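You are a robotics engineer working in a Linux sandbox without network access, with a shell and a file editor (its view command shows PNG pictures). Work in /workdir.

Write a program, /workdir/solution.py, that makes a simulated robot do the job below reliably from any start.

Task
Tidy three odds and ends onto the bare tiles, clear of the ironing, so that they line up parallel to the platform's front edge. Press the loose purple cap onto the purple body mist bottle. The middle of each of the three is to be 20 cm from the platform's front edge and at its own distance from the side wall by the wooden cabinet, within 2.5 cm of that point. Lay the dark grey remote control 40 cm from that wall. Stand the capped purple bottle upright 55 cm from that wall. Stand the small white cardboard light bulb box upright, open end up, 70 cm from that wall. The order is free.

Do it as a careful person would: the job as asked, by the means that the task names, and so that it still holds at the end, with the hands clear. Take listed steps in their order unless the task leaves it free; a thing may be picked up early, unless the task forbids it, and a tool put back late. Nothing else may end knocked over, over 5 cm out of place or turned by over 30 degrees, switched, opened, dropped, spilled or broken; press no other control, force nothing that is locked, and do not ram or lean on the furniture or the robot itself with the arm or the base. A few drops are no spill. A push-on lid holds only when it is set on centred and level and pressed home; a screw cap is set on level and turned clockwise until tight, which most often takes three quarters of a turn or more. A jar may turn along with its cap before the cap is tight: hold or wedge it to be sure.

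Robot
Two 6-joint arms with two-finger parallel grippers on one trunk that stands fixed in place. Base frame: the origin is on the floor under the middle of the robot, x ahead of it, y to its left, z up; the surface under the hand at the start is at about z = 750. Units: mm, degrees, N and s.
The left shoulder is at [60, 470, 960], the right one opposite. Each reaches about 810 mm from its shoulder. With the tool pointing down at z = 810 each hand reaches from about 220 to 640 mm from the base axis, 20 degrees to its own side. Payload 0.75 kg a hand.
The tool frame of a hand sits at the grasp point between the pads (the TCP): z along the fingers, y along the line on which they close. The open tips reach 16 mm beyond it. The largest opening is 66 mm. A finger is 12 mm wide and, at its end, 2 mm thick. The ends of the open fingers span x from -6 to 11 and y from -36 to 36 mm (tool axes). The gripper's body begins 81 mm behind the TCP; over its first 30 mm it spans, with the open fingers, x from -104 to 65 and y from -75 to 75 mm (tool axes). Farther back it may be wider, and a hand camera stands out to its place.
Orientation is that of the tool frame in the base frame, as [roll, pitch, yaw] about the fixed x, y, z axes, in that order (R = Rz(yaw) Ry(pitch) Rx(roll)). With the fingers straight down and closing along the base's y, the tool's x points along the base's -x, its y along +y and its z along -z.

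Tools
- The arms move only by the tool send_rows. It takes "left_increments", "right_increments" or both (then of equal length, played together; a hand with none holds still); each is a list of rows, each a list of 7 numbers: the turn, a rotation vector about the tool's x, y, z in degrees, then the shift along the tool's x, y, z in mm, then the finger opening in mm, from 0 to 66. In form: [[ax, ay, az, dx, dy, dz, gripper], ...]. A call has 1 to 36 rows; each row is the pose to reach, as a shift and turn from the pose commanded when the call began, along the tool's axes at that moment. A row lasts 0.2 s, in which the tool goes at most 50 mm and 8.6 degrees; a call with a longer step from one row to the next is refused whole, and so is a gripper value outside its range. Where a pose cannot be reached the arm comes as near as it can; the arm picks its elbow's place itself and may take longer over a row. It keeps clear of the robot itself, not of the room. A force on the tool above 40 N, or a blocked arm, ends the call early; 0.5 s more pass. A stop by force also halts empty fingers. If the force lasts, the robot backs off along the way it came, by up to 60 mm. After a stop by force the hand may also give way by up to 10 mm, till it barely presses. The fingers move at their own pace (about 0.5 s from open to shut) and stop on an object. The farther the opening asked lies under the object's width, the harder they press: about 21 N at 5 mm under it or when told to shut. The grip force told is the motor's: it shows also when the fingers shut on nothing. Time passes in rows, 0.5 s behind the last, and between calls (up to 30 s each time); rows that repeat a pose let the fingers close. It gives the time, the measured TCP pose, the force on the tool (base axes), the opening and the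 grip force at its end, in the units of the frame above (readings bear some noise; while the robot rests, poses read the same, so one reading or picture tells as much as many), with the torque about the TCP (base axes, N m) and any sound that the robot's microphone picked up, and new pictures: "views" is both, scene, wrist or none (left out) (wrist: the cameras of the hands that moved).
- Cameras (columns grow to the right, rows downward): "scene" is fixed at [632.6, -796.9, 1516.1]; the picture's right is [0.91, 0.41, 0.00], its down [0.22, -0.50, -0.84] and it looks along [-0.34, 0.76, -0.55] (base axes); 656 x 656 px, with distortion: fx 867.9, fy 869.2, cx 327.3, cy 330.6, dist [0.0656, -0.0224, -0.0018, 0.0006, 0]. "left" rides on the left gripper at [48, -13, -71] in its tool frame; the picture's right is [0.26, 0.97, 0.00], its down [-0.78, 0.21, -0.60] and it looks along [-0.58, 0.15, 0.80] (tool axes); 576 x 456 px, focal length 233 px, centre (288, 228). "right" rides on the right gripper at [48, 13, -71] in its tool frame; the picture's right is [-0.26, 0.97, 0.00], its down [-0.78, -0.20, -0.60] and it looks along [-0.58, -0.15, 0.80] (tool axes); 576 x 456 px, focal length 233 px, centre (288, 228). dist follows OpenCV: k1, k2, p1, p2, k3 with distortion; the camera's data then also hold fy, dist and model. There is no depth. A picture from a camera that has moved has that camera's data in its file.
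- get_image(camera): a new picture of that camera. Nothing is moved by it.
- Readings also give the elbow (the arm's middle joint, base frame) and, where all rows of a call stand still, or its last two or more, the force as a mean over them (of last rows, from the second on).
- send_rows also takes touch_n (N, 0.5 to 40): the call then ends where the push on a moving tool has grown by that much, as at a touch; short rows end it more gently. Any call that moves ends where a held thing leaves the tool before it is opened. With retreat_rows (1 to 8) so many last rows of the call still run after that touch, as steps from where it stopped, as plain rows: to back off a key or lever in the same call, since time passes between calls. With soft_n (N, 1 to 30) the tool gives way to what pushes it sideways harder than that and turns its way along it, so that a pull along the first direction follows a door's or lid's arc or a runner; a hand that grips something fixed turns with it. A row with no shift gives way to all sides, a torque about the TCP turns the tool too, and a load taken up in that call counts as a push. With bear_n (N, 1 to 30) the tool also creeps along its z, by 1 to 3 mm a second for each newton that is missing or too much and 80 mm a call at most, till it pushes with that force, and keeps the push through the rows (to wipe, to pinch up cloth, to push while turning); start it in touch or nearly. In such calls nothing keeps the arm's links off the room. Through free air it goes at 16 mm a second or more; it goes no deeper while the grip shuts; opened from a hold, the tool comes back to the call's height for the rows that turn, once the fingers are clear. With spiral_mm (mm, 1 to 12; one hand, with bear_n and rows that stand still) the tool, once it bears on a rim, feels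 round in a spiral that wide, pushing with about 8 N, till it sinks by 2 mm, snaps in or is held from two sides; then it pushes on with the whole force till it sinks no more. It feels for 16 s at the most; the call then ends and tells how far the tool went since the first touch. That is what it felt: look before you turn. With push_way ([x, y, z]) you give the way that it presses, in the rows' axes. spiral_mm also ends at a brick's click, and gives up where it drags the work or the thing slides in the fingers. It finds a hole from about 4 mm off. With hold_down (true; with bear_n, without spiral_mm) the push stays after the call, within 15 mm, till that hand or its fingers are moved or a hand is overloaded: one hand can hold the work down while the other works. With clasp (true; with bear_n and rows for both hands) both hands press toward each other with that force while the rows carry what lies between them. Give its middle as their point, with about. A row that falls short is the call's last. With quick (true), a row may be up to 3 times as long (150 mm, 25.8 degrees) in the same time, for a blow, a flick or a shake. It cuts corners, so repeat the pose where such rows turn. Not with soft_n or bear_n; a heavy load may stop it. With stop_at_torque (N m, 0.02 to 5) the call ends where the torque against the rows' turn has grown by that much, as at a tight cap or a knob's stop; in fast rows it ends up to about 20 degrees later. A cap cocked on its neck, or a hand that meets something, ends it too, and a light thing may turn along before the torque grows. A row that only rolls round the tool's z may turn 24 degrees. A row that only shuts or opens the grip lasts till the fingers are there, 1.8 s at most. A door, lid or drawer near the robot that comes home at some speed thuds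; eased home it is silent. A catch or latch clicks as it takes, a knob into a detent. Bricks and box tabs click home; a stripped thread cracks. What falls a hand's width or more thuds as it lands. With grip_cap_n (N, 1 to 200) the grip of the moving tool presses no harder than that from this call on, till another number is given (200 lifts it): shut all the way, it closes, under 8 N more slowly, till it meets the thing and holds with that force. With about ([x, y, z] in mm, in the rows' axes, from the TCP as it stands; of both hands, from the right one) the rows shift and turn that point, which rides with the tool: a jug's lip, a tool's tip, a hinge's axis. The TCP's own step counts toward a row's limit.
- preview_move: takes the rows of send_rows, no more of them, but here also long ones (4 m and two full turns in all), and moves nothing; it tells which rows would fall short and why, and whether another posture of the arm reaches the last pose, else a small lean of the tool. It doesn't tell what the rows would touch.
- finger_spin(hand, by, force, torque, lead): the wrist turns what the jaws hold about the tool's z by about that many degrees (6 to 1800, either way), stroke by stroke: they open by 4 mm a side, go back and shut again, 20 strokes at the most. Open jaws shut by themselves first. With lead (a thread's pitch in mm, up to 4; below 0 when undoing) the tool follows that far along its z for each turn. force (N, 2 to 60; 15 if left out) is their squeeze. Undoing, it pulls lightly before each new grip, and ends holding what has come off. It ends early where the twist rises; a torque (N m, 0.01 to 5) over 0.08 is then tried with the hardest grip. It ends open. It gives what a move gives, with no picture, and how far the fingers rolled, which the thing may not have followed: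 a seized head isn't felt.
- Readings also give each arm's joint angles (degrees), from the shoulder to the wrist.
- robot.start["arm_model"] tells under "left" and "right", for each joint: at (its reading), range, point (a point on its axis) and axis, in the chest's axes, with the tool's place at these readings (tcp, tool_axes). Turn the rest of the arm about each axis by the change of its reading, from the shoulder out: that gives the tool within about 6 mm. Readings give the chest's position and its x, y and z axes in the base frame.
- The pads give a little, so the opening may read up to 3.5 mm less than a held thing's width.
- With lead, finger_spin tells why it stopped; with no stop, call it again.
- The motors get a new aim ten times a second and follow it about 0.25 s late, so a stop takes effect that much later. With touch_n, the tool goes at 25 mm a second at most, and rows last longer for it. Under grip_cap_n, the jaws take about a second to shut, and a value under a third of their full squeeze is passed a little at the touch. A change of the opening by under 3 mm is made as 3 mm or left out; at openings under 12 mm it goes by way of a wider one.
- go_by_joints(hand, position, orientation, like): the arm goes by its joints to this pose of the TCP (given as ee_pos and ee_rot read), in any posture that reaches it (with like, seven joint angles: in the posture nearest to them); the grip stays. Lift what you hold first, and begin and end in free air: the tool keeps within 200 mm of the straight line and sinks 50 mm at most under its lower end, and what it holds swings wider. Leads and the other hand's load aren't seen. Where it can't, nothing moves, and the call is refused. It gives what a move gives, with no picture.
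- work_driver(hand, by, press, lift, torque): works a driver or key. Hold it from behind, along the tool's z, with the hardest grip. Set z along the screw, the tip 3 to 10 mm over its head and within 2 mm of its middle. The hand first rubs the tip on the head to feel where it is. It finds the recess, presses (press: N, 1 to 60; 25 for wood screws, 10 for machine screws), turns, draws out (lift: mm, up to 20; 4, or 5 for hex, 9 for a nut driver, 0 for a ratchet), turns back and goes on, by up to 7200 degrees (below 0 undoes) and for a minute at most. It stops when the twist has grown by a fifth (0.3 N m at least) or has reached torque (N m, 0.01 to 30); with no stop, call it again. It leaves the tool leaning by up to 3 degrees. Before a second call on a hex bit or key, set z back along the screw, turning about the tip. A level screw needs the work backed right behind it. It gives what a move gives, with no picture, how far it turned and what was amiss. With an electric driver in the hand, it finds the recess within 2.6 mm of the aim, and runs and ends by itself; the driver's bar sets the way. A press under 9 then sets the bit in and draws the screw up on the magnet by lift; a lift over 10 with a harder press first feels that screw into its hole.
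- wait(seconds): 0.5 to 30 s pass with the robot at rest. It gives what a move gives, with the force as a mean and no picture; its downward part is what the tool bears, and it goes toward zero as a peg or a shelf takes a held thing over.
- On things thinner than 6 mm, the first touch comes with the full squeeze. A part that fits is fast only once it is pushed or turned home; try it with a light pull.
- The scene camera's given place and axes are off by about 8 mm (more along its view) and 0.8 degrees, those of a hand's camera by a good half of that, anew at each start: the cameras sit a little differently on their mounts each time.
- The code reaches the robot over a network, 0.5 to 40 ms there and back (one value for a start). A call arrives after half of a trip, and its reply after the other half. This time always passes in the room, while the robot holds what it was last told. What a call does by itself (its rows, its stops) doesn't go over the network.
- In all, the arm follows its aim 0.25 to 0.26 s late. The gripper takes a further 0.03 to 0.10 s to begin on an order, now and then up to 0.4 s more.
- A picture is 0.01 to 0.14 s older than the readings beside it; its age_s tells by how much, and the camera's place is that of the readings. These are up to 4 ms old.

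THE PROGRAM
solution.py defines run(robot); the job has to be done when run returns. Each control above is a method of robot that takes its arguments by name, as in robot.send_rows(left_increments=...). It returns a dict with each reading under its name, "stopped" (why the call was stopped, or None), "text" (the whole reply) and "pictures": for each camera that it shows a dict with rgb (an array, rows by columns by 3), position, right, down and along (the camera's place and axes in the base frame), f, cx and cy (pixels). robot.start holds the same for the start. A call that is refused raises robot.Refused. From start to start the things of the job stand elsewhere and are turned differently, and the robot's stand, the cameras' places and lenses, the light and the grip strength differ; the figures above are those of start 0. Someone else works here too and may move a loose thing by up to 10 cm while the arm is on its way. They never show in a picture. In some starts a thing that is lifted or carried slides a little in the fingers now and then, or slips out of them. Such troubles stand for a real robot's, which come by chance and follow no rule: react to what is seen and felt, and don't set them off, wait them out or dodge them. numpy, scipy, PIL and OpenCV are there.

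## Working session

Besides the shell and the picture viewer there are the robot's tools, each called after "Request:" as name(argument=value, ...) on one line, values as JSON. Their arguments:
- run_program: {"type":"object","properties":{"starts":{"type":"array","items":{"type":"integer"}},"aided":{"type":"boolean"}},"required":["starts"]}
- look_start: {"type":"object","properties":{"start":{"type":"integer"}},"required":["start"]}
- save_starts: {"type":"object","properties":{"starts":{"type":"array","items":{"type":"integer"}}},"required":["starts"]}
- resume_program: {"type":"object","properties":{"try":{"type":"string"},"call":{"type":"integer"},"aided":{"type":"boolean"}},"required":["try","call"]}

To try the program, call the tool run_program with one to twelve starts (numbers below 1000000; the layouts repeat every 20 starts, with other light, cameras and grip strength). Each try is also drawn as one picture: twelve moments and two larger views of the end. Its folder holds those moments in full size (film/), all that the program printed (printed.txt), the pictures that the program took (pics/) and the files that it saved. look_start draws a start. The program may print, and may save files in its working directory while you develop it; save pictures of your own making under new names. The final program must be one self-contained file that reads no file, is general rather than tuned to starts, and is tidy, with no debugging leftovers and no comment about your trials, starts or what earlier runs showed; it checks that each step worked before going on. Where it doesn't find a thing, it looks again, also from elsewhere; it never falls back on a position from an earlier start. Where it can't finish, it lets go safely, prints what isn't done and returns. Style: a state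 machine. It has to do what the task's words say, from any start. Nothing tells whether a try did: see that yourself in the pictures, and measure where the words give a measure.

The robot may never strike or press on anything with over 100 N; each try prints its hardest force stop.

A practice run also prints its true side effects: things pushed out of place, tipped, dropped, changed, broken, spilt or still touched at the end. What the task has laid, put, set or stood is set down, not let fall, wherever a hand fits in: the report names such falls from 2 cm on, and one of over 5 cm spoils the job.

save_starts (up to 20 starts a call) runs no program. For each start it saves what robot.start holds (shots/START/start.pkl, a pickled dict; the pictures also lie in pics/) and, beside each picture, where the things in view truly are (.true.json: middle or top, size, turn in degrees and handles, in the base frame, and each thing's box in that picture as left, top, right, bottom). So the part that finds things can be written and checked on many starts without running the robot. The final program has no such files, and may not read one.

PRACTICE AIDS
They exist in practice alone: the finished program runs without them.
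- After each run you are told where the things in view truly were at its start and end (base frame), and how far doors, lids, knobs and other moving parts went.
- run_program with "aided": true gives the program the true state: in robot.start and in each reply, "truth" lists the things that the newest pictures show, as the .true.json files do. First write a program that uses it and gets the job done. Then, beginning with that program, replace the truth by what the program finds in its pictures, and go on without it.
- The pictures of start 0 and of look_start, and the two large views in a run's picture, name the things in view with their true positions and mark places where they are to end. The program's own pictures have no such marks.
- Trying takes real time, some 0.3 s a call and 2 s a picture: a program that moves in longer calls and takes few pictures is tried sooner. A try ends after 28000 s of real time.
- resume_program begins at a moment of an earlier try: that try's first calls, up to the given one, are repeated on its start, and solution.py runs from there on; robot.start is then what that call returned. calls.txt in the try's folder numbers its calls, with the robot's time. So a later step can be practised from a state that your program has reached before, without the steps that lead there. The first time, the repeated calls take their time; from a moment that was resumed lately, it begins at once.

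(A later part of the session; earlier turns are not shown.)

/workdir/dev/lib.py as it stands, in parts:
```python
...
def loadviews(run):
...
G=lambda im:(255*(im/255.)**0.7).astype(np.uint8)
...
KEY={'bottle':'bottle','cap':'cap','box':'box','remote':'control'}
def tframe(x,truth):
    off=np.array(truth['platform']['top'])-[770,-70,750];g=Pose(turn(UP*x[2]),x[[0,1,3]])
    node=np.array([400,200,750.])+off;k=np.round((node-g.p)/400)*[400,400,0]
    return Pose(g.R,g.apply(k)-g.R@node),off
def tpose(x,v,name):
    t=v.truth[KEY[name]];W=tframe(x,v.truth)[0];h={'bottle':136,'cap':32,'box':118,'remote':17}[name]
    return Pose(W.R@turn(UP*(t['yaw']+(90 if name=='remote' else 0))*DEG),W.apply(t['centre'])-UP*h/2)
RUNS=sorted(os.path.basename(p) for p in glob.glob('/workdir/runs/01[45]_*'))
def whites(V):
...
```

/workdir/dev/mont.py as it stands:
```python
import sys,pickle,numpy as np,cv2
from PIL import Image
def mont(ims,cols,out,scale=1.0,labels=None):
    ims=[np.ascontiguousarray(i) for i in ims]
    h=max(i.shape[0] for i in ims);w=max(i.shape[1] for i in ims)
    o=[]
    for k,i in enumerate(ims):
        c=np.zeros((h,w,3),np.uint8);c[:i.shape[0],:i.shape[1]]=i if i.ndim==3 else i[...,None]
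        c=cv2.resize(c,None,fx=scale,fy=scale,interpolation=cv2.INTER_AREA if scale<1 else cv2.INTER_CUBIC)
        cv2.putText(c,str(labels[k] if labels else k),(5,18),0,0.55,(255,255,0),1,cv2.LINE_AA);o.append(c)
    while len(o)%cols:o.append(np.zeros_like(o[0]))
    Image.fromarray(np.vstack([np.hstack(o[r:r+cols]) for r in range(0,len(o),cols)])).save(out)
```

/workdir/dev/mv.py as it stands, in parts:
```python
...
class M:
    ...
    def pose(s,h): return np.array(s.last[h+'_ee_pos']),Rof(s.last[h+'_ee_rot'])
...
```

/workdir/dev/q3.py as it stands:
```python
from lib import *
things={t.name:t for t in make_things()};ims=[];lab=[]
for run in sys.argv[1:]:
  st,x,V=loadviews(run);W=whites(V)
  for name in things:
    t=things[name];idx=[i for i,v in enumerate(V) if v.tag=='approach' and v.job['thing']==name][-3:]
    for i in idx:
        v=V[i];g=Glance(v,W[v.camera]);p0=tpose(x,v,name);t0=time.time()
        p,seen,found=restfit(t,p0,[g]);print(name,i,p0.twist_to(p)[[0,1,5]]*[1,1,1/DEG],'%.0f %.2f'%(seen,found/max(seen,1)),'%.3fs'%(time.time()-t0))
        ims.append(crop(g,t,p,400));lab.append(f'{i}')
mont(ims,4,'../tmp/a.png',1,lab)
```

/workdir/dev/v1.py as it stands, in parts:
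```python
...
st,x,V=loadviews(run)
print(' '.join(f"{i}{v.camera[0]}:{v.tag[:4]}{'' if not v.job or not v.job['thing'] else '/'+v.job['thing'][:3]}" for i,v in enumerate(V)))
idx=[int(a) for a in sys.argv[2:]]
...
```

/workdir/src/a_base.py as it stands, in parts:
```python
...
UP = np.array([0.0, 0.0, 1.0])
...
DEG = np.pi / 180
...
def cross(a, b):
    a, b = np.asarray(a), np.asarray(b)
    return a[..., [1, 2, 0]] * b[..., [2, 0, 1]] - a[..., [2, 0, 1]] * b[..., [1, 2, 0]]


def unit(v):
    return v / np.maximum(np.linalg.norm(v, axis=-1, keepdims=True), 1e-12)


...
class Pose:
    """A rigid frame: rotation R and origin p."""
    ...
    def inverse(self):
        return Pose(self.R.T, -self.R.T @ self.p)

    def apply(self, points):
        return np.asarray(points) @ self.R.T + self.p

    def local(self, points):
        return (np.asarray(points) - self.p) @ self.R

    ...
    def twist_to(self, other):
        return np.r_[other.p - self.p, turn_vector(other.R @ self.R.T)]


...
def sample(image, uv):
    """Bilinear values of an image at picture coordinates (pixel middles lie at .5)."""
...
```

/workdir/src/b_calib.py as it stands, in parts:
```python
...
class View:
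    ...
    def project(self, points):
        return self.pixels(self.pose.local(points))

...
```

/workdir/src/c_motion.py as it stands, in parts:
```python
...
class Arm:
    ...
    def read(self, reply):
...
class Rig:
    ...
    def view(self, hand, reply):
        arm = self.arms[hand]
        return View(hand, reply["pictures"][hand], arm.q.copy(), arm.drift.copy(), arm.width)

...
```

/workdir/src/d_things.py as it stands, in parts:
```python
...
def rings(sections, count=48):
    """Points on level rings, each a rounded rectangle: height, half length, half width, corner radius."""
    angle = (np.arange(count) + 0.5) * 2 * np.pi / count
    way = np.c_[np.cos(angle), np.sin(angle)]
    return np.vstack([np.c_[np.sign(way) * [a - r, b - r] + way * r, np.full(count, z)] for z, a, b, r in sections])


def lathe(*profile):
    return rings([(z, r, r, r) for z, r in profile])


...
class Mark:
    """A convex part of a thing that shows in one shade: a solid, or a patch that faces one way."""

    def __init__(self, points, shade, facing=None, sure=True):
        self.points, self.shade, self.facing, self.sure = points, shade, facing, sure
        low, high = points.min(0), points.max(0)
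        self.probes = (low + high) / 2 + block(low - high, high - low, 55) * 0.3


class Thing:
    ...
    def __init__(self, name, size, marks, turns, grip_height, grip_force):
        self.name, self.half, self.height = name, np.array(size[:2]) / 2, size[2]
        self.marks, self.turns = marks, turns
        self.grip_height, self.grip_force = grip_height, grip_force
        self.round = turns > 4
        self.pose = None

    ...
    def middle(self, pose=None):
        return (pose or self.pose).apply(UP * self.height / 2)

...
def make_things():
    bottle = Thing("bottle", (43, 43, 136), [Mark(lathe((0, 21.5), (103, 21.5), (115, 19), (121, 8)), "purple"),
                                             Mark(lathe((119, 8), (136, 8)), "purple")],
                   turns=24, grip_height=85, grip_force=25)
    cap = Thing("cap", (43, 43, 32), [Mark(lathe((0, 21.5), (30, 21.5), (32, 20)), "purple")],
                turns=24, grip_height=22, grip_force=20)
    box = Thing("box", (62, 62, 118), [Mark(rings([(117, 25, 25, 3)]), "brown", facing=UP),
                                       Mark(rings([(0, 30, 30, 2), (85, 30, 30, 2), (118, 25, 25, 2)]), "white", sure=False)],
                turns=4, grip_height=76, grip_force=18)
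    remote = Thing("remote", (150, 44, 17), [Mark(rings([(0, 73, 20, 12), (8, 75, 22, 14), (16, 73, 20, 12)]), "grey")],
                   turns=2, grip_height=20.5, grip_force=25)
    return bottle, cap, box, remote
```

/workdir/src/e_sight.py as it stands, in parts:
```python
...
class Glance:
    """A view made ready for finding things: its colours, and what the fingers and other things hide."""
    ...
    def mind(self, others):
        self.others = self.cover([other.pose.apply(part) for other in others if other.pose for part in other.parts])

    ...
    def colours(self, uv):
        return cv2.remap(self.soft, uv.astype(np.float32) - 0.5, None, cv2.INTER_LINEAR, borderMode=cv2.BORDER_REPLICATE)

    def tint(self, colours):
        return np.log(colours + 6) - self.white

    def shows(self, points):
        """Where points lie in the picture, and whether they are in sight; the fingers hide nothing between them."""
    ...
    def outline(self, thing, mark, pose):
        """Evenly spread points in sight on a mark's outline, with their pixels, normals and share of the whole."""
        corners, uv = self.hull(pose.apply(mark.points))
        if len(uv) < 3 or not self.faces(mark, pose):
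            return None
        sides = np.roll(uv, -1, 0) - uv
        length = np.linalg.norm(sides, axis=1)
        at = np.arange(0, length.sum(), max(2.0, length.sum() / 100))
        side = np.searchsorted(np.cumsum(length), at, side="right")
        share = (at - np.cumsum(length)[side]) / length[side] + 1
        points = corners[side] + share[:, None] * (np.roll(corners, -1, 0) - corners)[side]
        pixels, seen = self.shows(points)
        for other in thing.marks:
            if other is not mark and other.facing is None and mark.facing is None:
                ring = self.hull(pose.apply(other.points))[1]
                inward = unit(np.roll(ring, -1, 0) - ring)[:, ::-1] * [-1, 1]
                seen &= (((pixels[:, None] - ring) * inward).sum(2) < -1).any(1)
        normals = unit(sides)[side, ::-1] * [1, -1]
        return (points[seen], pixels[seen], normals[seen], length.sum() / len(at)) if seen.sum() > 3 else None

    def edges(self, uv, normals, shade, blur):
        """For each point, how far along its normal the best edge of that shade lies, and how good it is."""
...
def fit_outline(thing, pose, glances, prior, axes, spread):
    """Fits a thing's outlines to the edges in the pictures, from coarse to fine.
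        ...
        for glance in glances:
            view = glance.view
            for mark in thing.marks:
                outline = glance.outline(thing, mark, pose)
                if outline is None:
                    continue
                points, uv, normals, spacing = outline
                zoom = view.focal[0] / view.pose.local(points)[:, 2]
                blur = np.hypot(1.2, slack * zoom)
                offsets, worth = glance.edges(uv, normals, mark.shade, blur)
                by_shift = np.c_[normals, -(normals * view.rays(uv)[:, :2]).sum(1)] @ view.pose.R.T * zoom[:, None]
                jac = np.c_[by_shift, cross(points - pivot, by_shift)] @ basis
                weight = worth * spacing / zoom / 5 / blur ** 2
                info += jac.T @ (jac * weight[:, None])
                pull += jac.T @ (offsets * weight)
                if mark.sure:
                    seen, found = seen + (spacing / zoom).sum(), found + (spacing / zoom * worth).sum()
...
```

View /workdir/tmp/a.png

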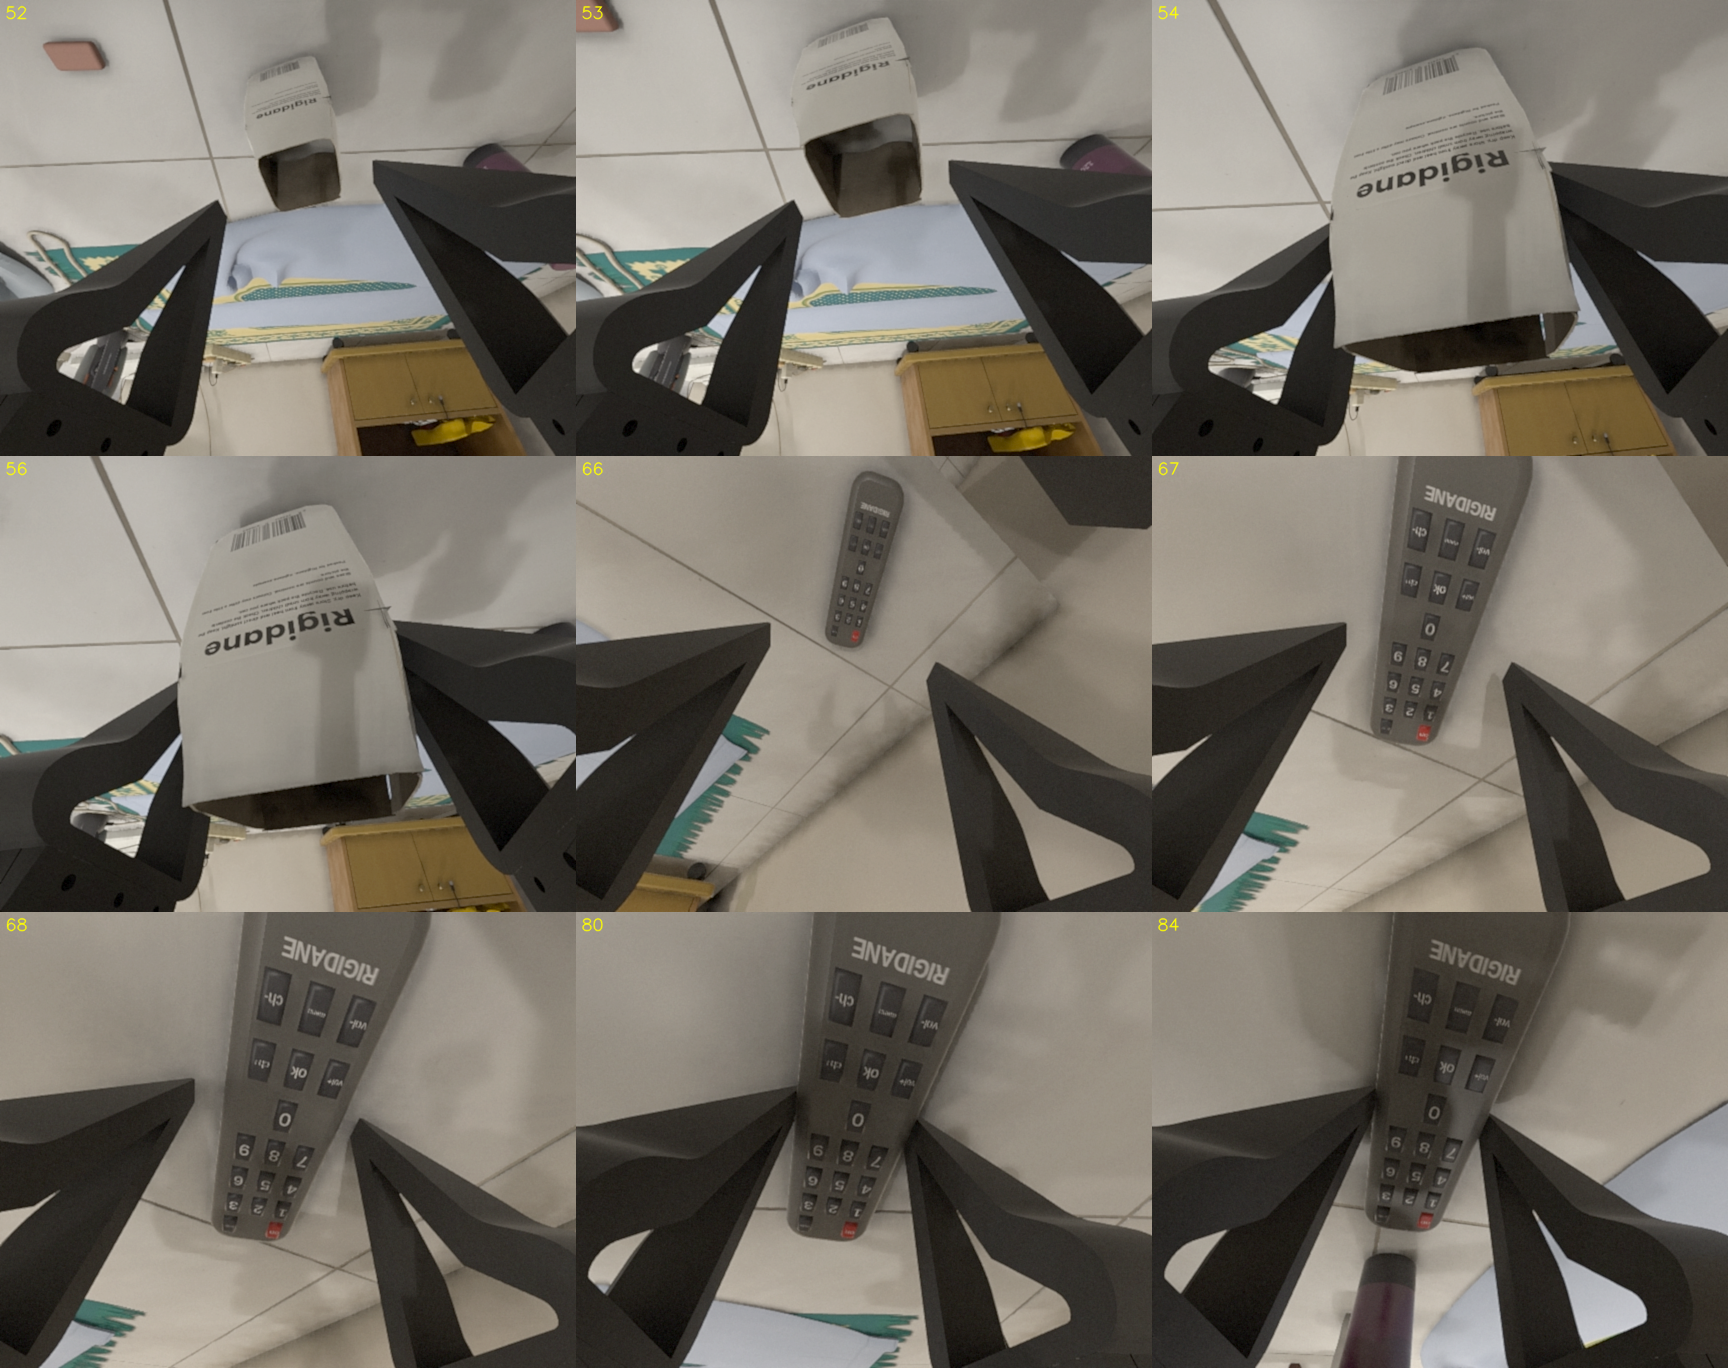

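```bash
cd /workdir; python - <<'EOF'
s=open('/workdir/src/e_sight.py').read()
s=s.replace('''        at = np.arange(0, length.sum(), max(2.0, length.sum() / 100))
''','''        count = int(np.clip(length.sum() / 2, 4, 100))
        at = (np.arange(count) + 0.5) * length.sum() / count
''').replace("length.sum() / len(at))","length.sum() / count)")
open('/workdir/src/e_sight.py','w').write(s)
EOF
cd dev; cat > q4.py <<'EOF'
from lib import *
# side-on rectified views
best={'bottle':[],'capped':[],'cap':[],'box':[]}
for run in RUNS:
    st,x,V=loadviews(run)
    for i,v in enumerate(V):
        if v.tool is None or not v.job: continue
        for name in('bottle','cap','box'):
            if KEY[name] not in (v.fresh or []) or (v.job['holding'] and v.job['thing']==name): continue
            k='capped' if name=='bottle' and v.job['capped'] else name
            if name=='cap' and v.job['capped']: continue
            P=tpose(x,v,name);h={'bottle':125,'cap':25,'box':110}[name];c=P.apply([0,0,h]);d=v.pose.p-c
            n=unit(d*[1,1,0]);side=cross(UP,n)
            if name=='box':
                j=np.argmax([n@a for a in(P.R[:,0],P.R[:,1],-P.R[:,0],-P.R[:,1])]);n=(P.R[:,0],P.R[:,1],-P.R[:,0],-P.R[:,1])[j];side=cross(UP,n)
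            a,b=np.meshgrid(np.arange(-40,40,.25),np.arange(155,-5,-.25));pts=P.p+a[...,None]*side+b[...,None]*UP+(n*28 if name=='box' else 0)
            t=P.p+np.array([[s*24,z] for s in(-1,1) for z in(h-25,h,h+15)])@np.array([side,UP])
            g=Glance(v,0)
            if not g.shows(t)[1].all(): continue
            sc=(unit(d)@n)**8/np.linalg.norm(d)
            L=best[k]
            if len(L)<2 or sc>L[-1][0]:
                im=np.ascontiguousarray(sample(G(v.rgb),v.project(pts)))
                for z in range(0,155,10): im[int((155-z)*4),:12]=(0,255,0)
                for r in range(-30,40,10): im[:12,int((40+r)*4)]=(0,255,0)
                L.append((sc,f'{run[9:]} {i} el{np.arcsin(unit(d)[2])/DEG:.0f} d{np.linalg.norm(d):.0f}',im));L.sort(key=lambda t:-t[0]);del L[2:]
items=best['bottle']+best['capped'][:1]+best['box']
mont([t[2] for t in items],5,'../tmp/a.png',1,[t[1] for t in items]);print('ok')
EOF
python q4.py
```

```text
ok
```

View /workdir/tmp/a.png

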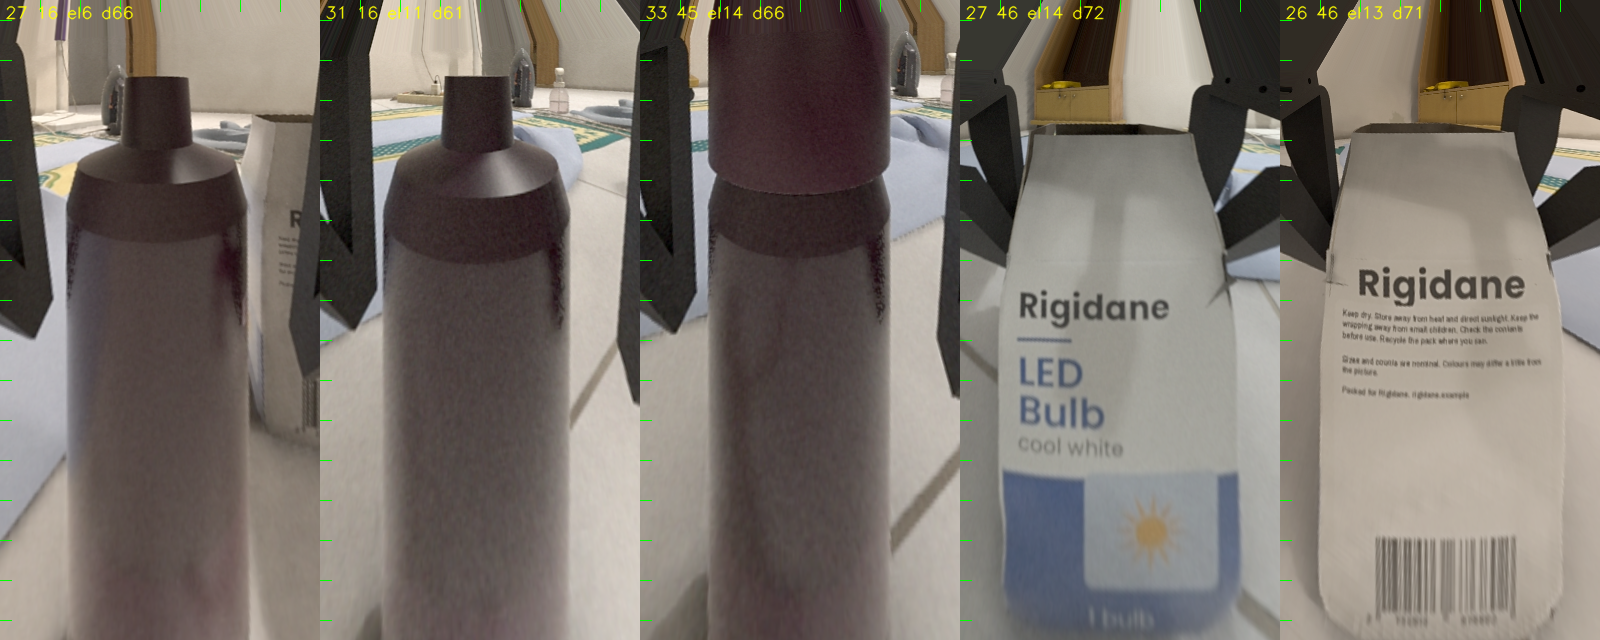

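```bash
cd /workdir/dev; cat > q5.py <<'EOF'
from lib import *
from scipy.optimize import minimize
name=sys.argv[1]
D=[]
for run in RUNS:
    st,x,V=loadviews(run);W=whites(V)
    for i,v in enumerate(V):
        if v.tool is None or not v.job: continue
        use=v.tag=='approach' and v.job['thing']==name or (name=='bottle' and v.tag=='press') or (name=='remote' and v.tag in('survey',) and 'control' in v.fresh)
        if not use or (name=='bottle' and v.job['capped']): continue
        p=tpose(x,v,name);old=v.job['poses'][name]
        if old is not None and np.linalg.norm(old[1]-p.p)>15: continue
        g=Glance(v,W[v.camera]);T=make_things()
        for t in T: t.pose=tpose(x,v,t.name) if t.name!=name and KEY[t.name] in v.truth else None
        g.mind(T);D.append([g,p,p])
print(len(D))
def build(a):
    if name=='bottle': return [Mark(lathe((0,a[0]),(a[1],a[0]),(a[2],a[3]),(a[4],a[5])),'purple'),Mark(lathe((a[4]-1,a[5]),(a[6],a[7])),'purple')]
    if name=='cap': return [Mark(lathe((0,a[0]),(a[1],a[2]),(a[3],a[4])),'purple')]
    if name=='box': return [Mark(rings([(a[0],a[1],a[2],a[3])])+[a[4],a[5],0],'brown',facing=UP),Mark(rings([(0,a[6],a[6],a[7]),(a[8],a[9],a[9],a[7]),(a[10],a[9],a[9],a[7]),(a[0],a[1]+.5,a[2]+.5,a[3])]),'white')]
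    if name=='remote': return [Mark(rings([(0,a[0]-a[3],a[1]-a[3],a[2]-a[3]),(3,a[0],a[1],a[2]),(a[4],a[0],a[1],a[2]),(a[5],a[0]-a[6],a[1]-a[6],a[2]-a[6])])+[a[7],0,0],'grey')]
a=np.array({'bottle':[21.5,103,113,19,120,8.5,136,7.7],'cap':[21.5,30,21.5,32,20],'box':[117,25,25,3,0,0,29,5,10,30,88],'remote':[75,22,14,2,12,15,2,0]}[name],float)
t={t.name:t for t in make_things()}[name]
def score(a,mm):
    t.marks=build(a);s=n=0
    for g,p0,p in D:
        for m in t.marks:
            o=g.outline(t,m,p)
            if o is None: continue
            P,uv,nr,sp=o;z=233/g.view.pose.local(P)[:,2]
            off,w=g.edges(uv,nr,m.shade,np.hypot(1.0,mm*z));s+=(w*sp/z).sum();n+=(sp/z).sum()
    return s/n
for mm in(1.0,0.6,0.4,0.3):
    t.marks=build(a)
    for d in D:
        d[2]=fit_outline(t,d[1],[d[0]],d[1],Pose(np.eye(3),t.middle(d[1])),np.array([.5,.5,.3,1e-5,1e-5,1e-5 if t.round else 1*DEG]))[0]
    best=score(a,mm)
    for rep in range(2):
      for k in range(len(a)):
        for sgn in(1,-1):
            moved=False
            while True:
                b=a.copy();b[k]+=sgn*mm*.5;s=score(b,mm)
                if s>best+1e-4: a,best,moved=b,s,True
                else: break
            if moved: break
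    E=np.array([p0.inverse().R@p0.twist_to(p)[:3] for g,p0,p in D])
    np.set_printoptions(precision=2);print(name,mm,a,'%.3f'%best,'shift mean',E.mean(0),'sd',E.std(0),flush=True)
EOF
(python q5.py bottle; python q5.py cap) > ../tmp/o1.txt 2>&1 & (python q5.py box; python q5.py remote) > ../tmp/o2.txt 2>&1; wait; cat ../tmp/o1.txt ../tmp/o2.txt
```

```text
70
bottle 1.0 [ 21.  107.5 115.   19.  120.5   9.  136.    7.7] 0.462 shift mean [0.07 0.03 0.11] sd [0.48 0.41 0.08]
bottle 0.6 [ 21.  107.8 115.3  19.  120.5   9.  136.    7.7] 0.439 shift mean [ 0.01 -0.    0.05] sd [0.4  0.32 0.11]
bottle 0.4 [ 21.  107.8 115.5  19.  120.5   9.  136.    7.7] 0.420 shift mean [ 0.   -0.    0.03] sd [0.39 0.32 0.11]
bottle 0.3 [ 21.   107.8  115.65  19.   120.35   9.   136.     7.7 ] 0.410 shift mean [-0.   -0.    0.02] sd [0.38 0.32 0.12]
42
cap 1.0 [21.5 31.  21.5 32.  20.5] 0.810 shift mean [0.14 0.21 0.17] sd [0.38 0.24 0.11]
cap 0.6 [21.5 31.  21.5 32.  20.5] 0.793 shift mean [0.08 0.18 0.04] sd [0.39 0.24 0.1 ]
cap 0.4 [21.3 31.2 21.5 32.  20.5] 0.783 shift mean [0.08 0.18 0.04] sd [0.39 0.24 0.1 ]
cap 0.3 [21.3  31.2  21.5  32.15 20.35] 0.778 shift mean [-0.01  0.1   0.02] sd [0.39 0.23 0.1 ]
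46
box 1.0 [120.5  24.5  23.    6.5  -0.5   0.   28.5   3.5  10.5  30.   84.5] 0.366 shift mean [ 0.13 -0.1   0.16] sd [0.53 0.5  0.21]
box 0.6 [120.5  24.8  23.3   8.   -0.5   0.   26.4   3.5  10.5  30.   84.2] 0.389 shift mean [ 0.04 -0.04  0.13] sd [0.29 0.47 0.23]
box 0.4 [120.5  24.8  23.3   8.2  -0.5   0.   26.4   3.1  10.5  30.   84. ] 0.375 shift mean [ 0.07 -0.    0.08] sd [0.27 0.5  0.24]
box 0.3 [120.5   24.8   23.3    8.2   -0.5    0.    26.4    3.1   10.5   30.    83.85] 0.365 shift mean [0.07 0.   0.07] sd [0.27 0.5  0.24]
220
remote 1.0 [74.5 21.5 13.   3.  12.  15.   2.   0. ] 0.771 shift mean [ 0.07  0.19 -0.08] sd [0.18 0.27 0.18]
remote 0.6 [74.5 21.5 13.3  3.3 11.7 15.   2.   0. ] 0.773 shift mean [ 0.06  0.13 -0.02] sd [0.12 0.27 0.09]
remote 0.4 [74.5 21.5 13.3  3.5 11.7 15.   2.   0. ] 0.769 shift mean [ 0.05  0.13 -0.  ] sd [0.12 0.28 0.08]
remote 0.3 [74.5 21.5 13.3  3.5 11.7 15.   2.   0. ] 0.767 shift mean [ 0.05  0.12 -0.  ] sd [0.12 0.28 0.08]
```

```bash
cd /workdir; python - <<'EOF'
s=open('/workdir/src/d_things.py').read()
s=s.replace('lathe((0, 21.5), (103, 21.5), (115, 19), (121, 8))','lathe((0, 21.2), (107, 21.2), (115.5, 19), (120.5, 9))').replace('lathe((119, 8), (136, 8))','lathe((119.5, 9), (136, 7.7))')
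s=s.replace('lathe((0, 21.5), (30, 21.5), (32, 20))','lathe((0, 21.4), (31, 21.5), (32, 20.5))')
s=s.replace('rings([(0, 73, 20, 12), (8, 75, 22, 14), (16, 73, 20, 12)])','rings([(0, 71, 18, 10), (3, 74.5, 21.5, 13), (12, 74.5, 21.5, 13), (15, 72.5, 19.5, 11)])')
open('/workdir/src/d_things.py','w').write(s)
EOF
cd dev; cat > q6.py <<'EOF'
from lib import *
ims=[];lab=[]
for run in RUNS:
    st,x,V=loadviews(run)
    idx=[i for i,v in enumerate(V) if v.tag=='approach' and v.job['thing']=='box'][-2:-1]
    for i in idx:
        v=V[i];P=tpose(x,v,'box')
        a,b=np.meshgrid(np.arange(-36,36,.25),np.arange(36,-36,-.25));im=np.ascontiguousarray(sample(G(v.rgb),v.project(P.apply(np.dstack([a,b,a*0+118])))))
        cv2.rectangle(im,(44,44),(244,244),(0,255,0),1);c=P.local(v.pose.p)
        ims.append(im);lab.append(f'{run[9:]} {c.round().astype(int)}')
mont(ims[:10],5,'../tmp/a.png',1,lab)
EOF
python q6.py && echo ok
```

```text
ok
```

View /workdir/tmp/a.png

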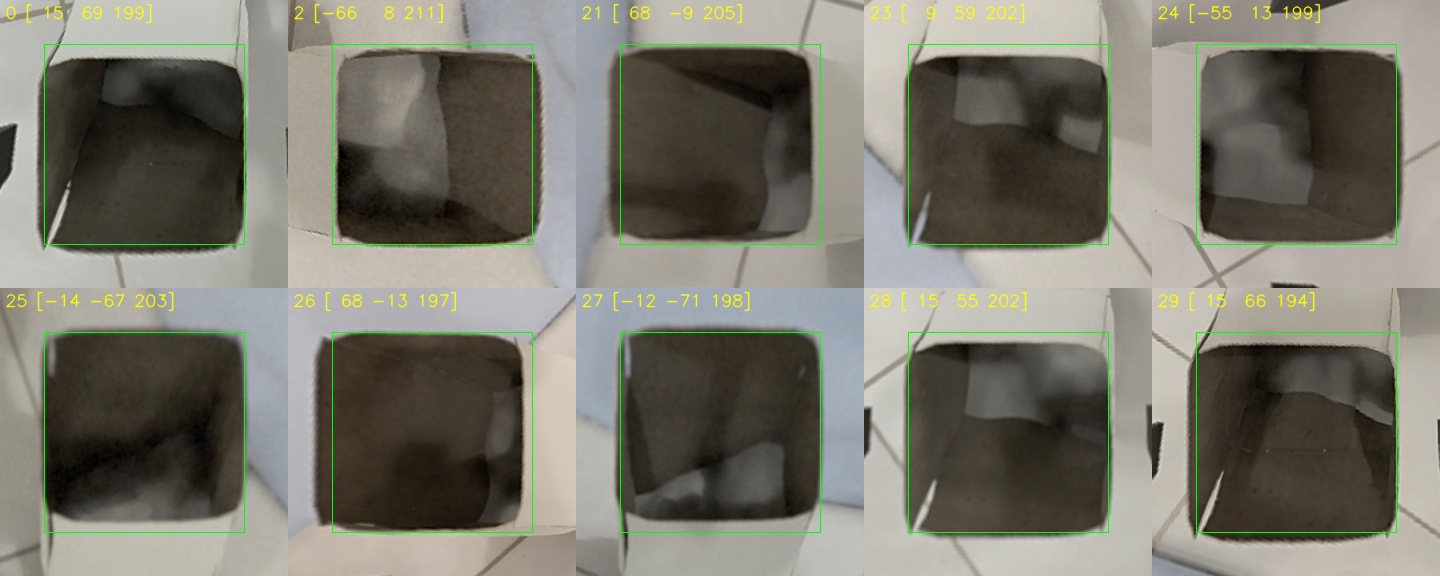

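```bash
cd /workdir; python - <<'EOF'
s=open('/workdir/src/d_things.py').read()
s=s.replace('''    def __init__(self, points, shade, facing=None, sure=True):
        self.points, self.shade, self.facing, self.sure = points, shade, facing, sure
''','''    def __init__(self, points, shade, facing=None, rough=0.0, sure=True):
        self.points, self.shade, self.facing = points, shade, facing
        self.rough, self.sure = rough, sure
''').replace('Mark(rings([(117, 25, 25, 3)]), "brown", facing=UP)','Mark(rings([(120, 24.2, 24.2, 8)]), "brown", facing=UP, rough=1.0)').replace('Mark(rings([(0, 30, 30, 2), (85, 30, 30, 2), (118, 25, 25, 2)]), "white", sure=False)','Mark(rings([(0, 26.5, 26.5, 4), (10, 30, 30, 4), (85, 30, 30, 4), (120, 25, 25, 8)]), "white", rough=2.0, sure=False)')
open('/workdir/src/d_things.py','w').write(s)
s=open('/workdir/src/e_sight.py').read()
s=s.replace("blur = np.hypot(1.2, slack * zoom)","blur = np.hypot(1.2, np.hypot(slack, mark.rough) * zoom)")
open('/workdir/src/e_sight.py','w').write(s)
EOF
cd dev; python - <<'EOF'
from lib import *
st,x,V=loadviews(RUNS[2]);print(V[10].truth['box'],V[10].truth['bottle'],V[10].truth['control'],V[10].truth['cap'])
EOF
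python q3.py 015_start21 && echo ok
```

```text
{'name': 'light bulb box', 'centre': [285.0, -168.0, 809.0], 'size': [62.0, 62.0, 118.0], 'yaw': -167.0, 'tilt': 0, 'foot_top_z': [750.0, 868.0]} {'name': 'body mist bottle', 'centre': [480.0, 33.0, 819.0], 'size': [43.0, 43.0, 136.0], 'yaw': -4.0, 'tilt': 3, 'foot_top_z': [750.0, 888.0]} {'name': 'remote control', 'centre': [310.0, 486.0, 759.0], 'size': [44.0, 150.0, 17.0], 'yaw': -70.0, 'tilt': 0, 'foot_top_z': [750.0, 767.0]} {'name': 'body mist cap', 'centre': [320.0, -50.0, 766.0], 'size': [43.0, 43.0, 32.0], 'yaw': -90.0, 'tilt': 0, 'foot_top_z': [750.0, 782.0]}
bottle 14 [-3.1 -0.2 -0. ] 240 0.38 0.022s
bottle 15 [-2.8  0.   0. ] 228 0.35 0.026s
bottle 16 [-0.  -2.4 -0. ] 295 0.16 0.027s
cap 28 [ 0.1 -0.2 -0. ] 166 0.92 0.009s
cap 29 [-0.  -0.2 -0. ] 163 0.73 0.011s
cap 30 [ 0.1 -0.5 -0. ] 158 0.68 0.013s
box 52 [0.8 0.2 0.3] 162 0.82 0.015s
box 53 [ 0.8  0.3 -0.1] 164 0.85 0.017s
box 54 [1.7 0.6 1.7] 124 0.70 0.023s
remote 77 [0.1 0.5 0.4] 391 0.47 0.008s
remote 78 [ 0.1  2.1 -1. ] 319 0.40 0.008s
remote 79 [0.1 0.8 0.5] 307 0.54 0.009s
ok
```

View /workdir/tmp/a.png

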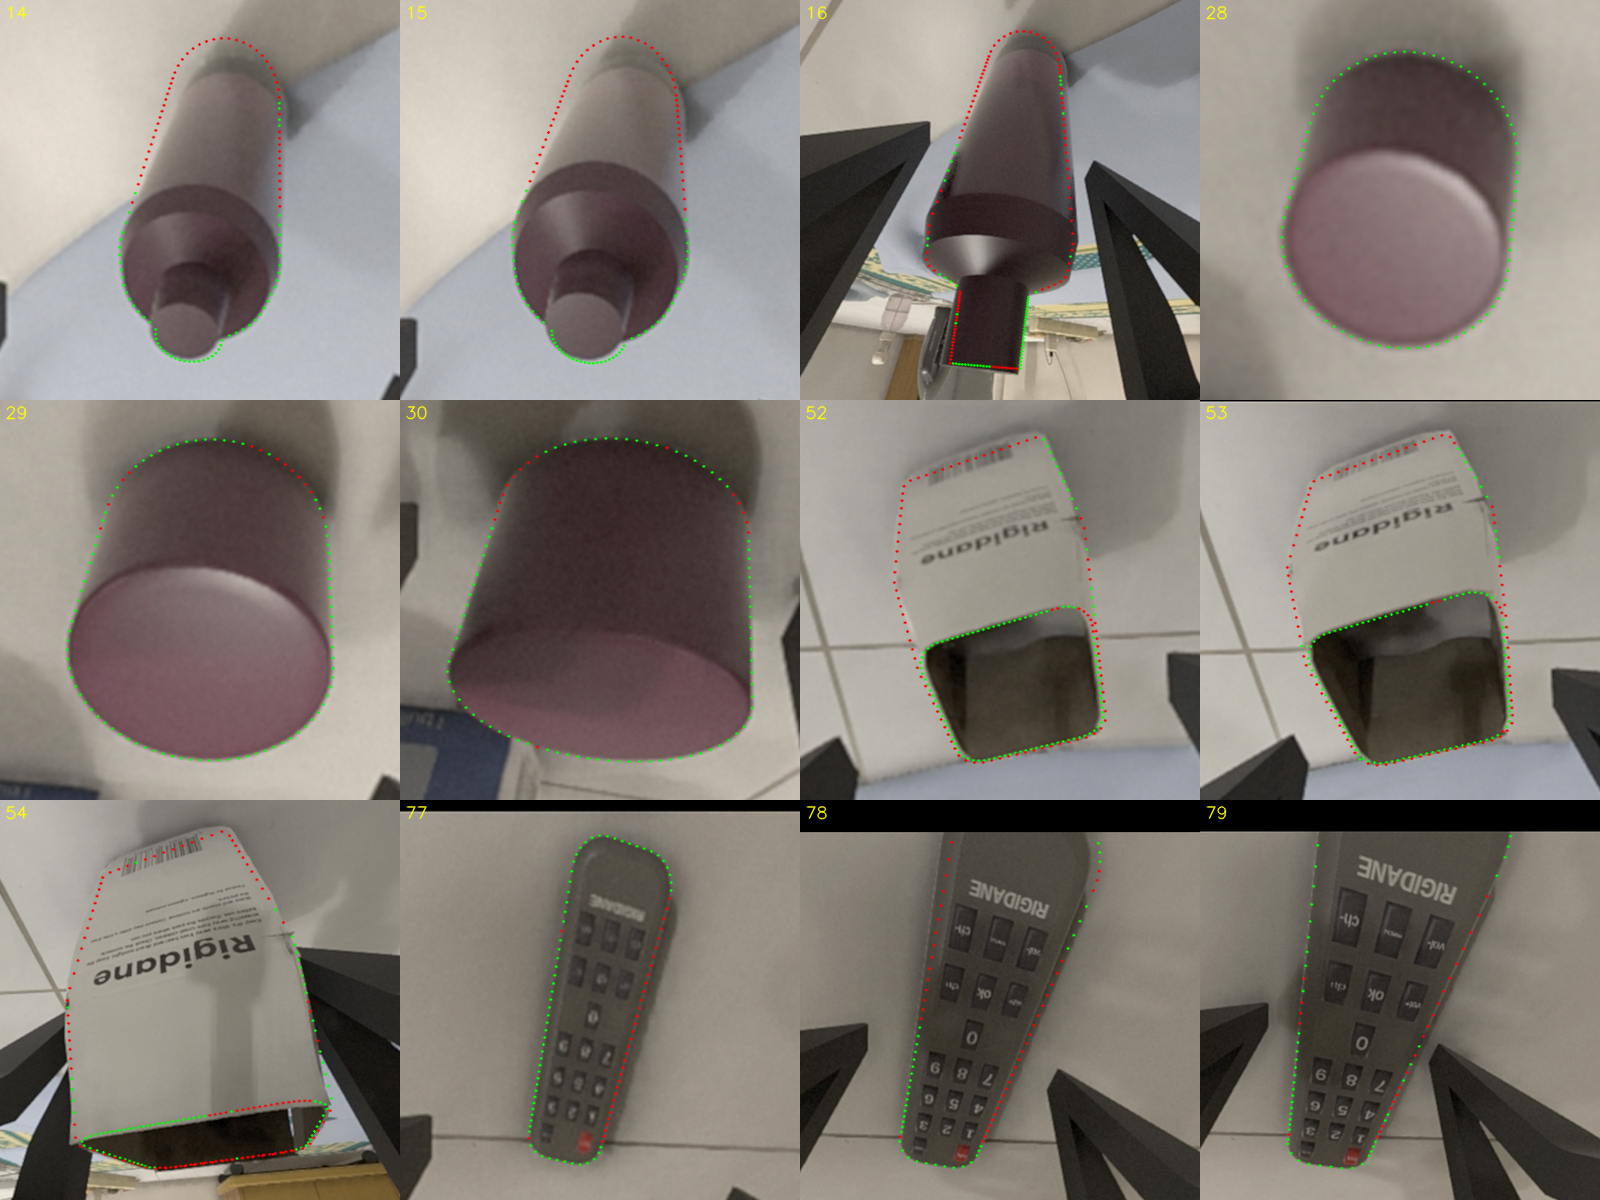

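```bash
cd /workdir/dev; cat > q7.py <<'EOF'
from lib import *
# profiles across edge and wall, relative to truth
rows=[];lab=[]
def plot(curves,lo,hi,title,ys):
    im=np.full((210,560,3),255,np.uint8);X=lambda a:(a-lo)/(hi-lo)*560
    cv2.line(im,(int(X(0)),0),(int(X(0)),210),(255,150,150),1)
    for k,(a,c,n) in enumerate(curves):
        col=[(200,0,0),(0,150,0),(0,0,200),(150,150,0),(150,0,150),(0,150,150),(0,0,0)][k%7]
        ok=np.isfinite(c);cv2.polylines(im,[np.c_[X(a[ok]),105-(c[ok]-np.nanmedian(c))*ys].astype(np.int32)],False,col,1,cv2.LINE_AA)
        cv2.putText(im,n,(100+45*k,200),0,.45,col,1,cv2.LINE_AA)
    rows.append(im);lab.append(title)
for run in RUNS[1::3]:
    st,x,V=loadviews(run);W=whites(V);F,off=tframe(x,V[-1].truth);S=Pose(F.R,F.apply(np.array([210,680,750.])+off))
    for kind in('edge','wall'):
        a=np.arange(-70,70,1.);b=np.arange(-1100,-60,5.) if kind=='edge' else np.arange(30,500,4.);A,B=np.meshgrid(a,b)
        P=S.apply(np.dstack([A,B,A*0] if kind=='edge' else [B,A,A*0]));cur=[]
        for i,v in enumerate(V[:14]):
            g=Glance(v,W[v.camera]);uv,ok=g.shows(P);L=g.tint(g.colours(uv)).mean(2);ok&=np.linalg.norm(P-v.pose.p,axis=2)<600
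            d=np.where(ok[:,1:]&ok[:,:-1],np.diff(L,axis=1),np.nan)
            if np.isfinite(d[:,70]).sum()>15:
                n=np.isfinite(d).sum(0);m=np.where(n>8,np.nanmedian(np.where(n>0,d,0),0),0);cur.append((a[1:]-.5,np.where(n>8,np.cumsum(m),np.nan),f'{i}{v.camera[0]}'))
        plot(cur,-70,70,f'{run[9:]} {kind}',130)
mont(rows,2,'../tmp/a.png',1,lab)
EOF
python q7.py && echo ok
```

```text
ok
```

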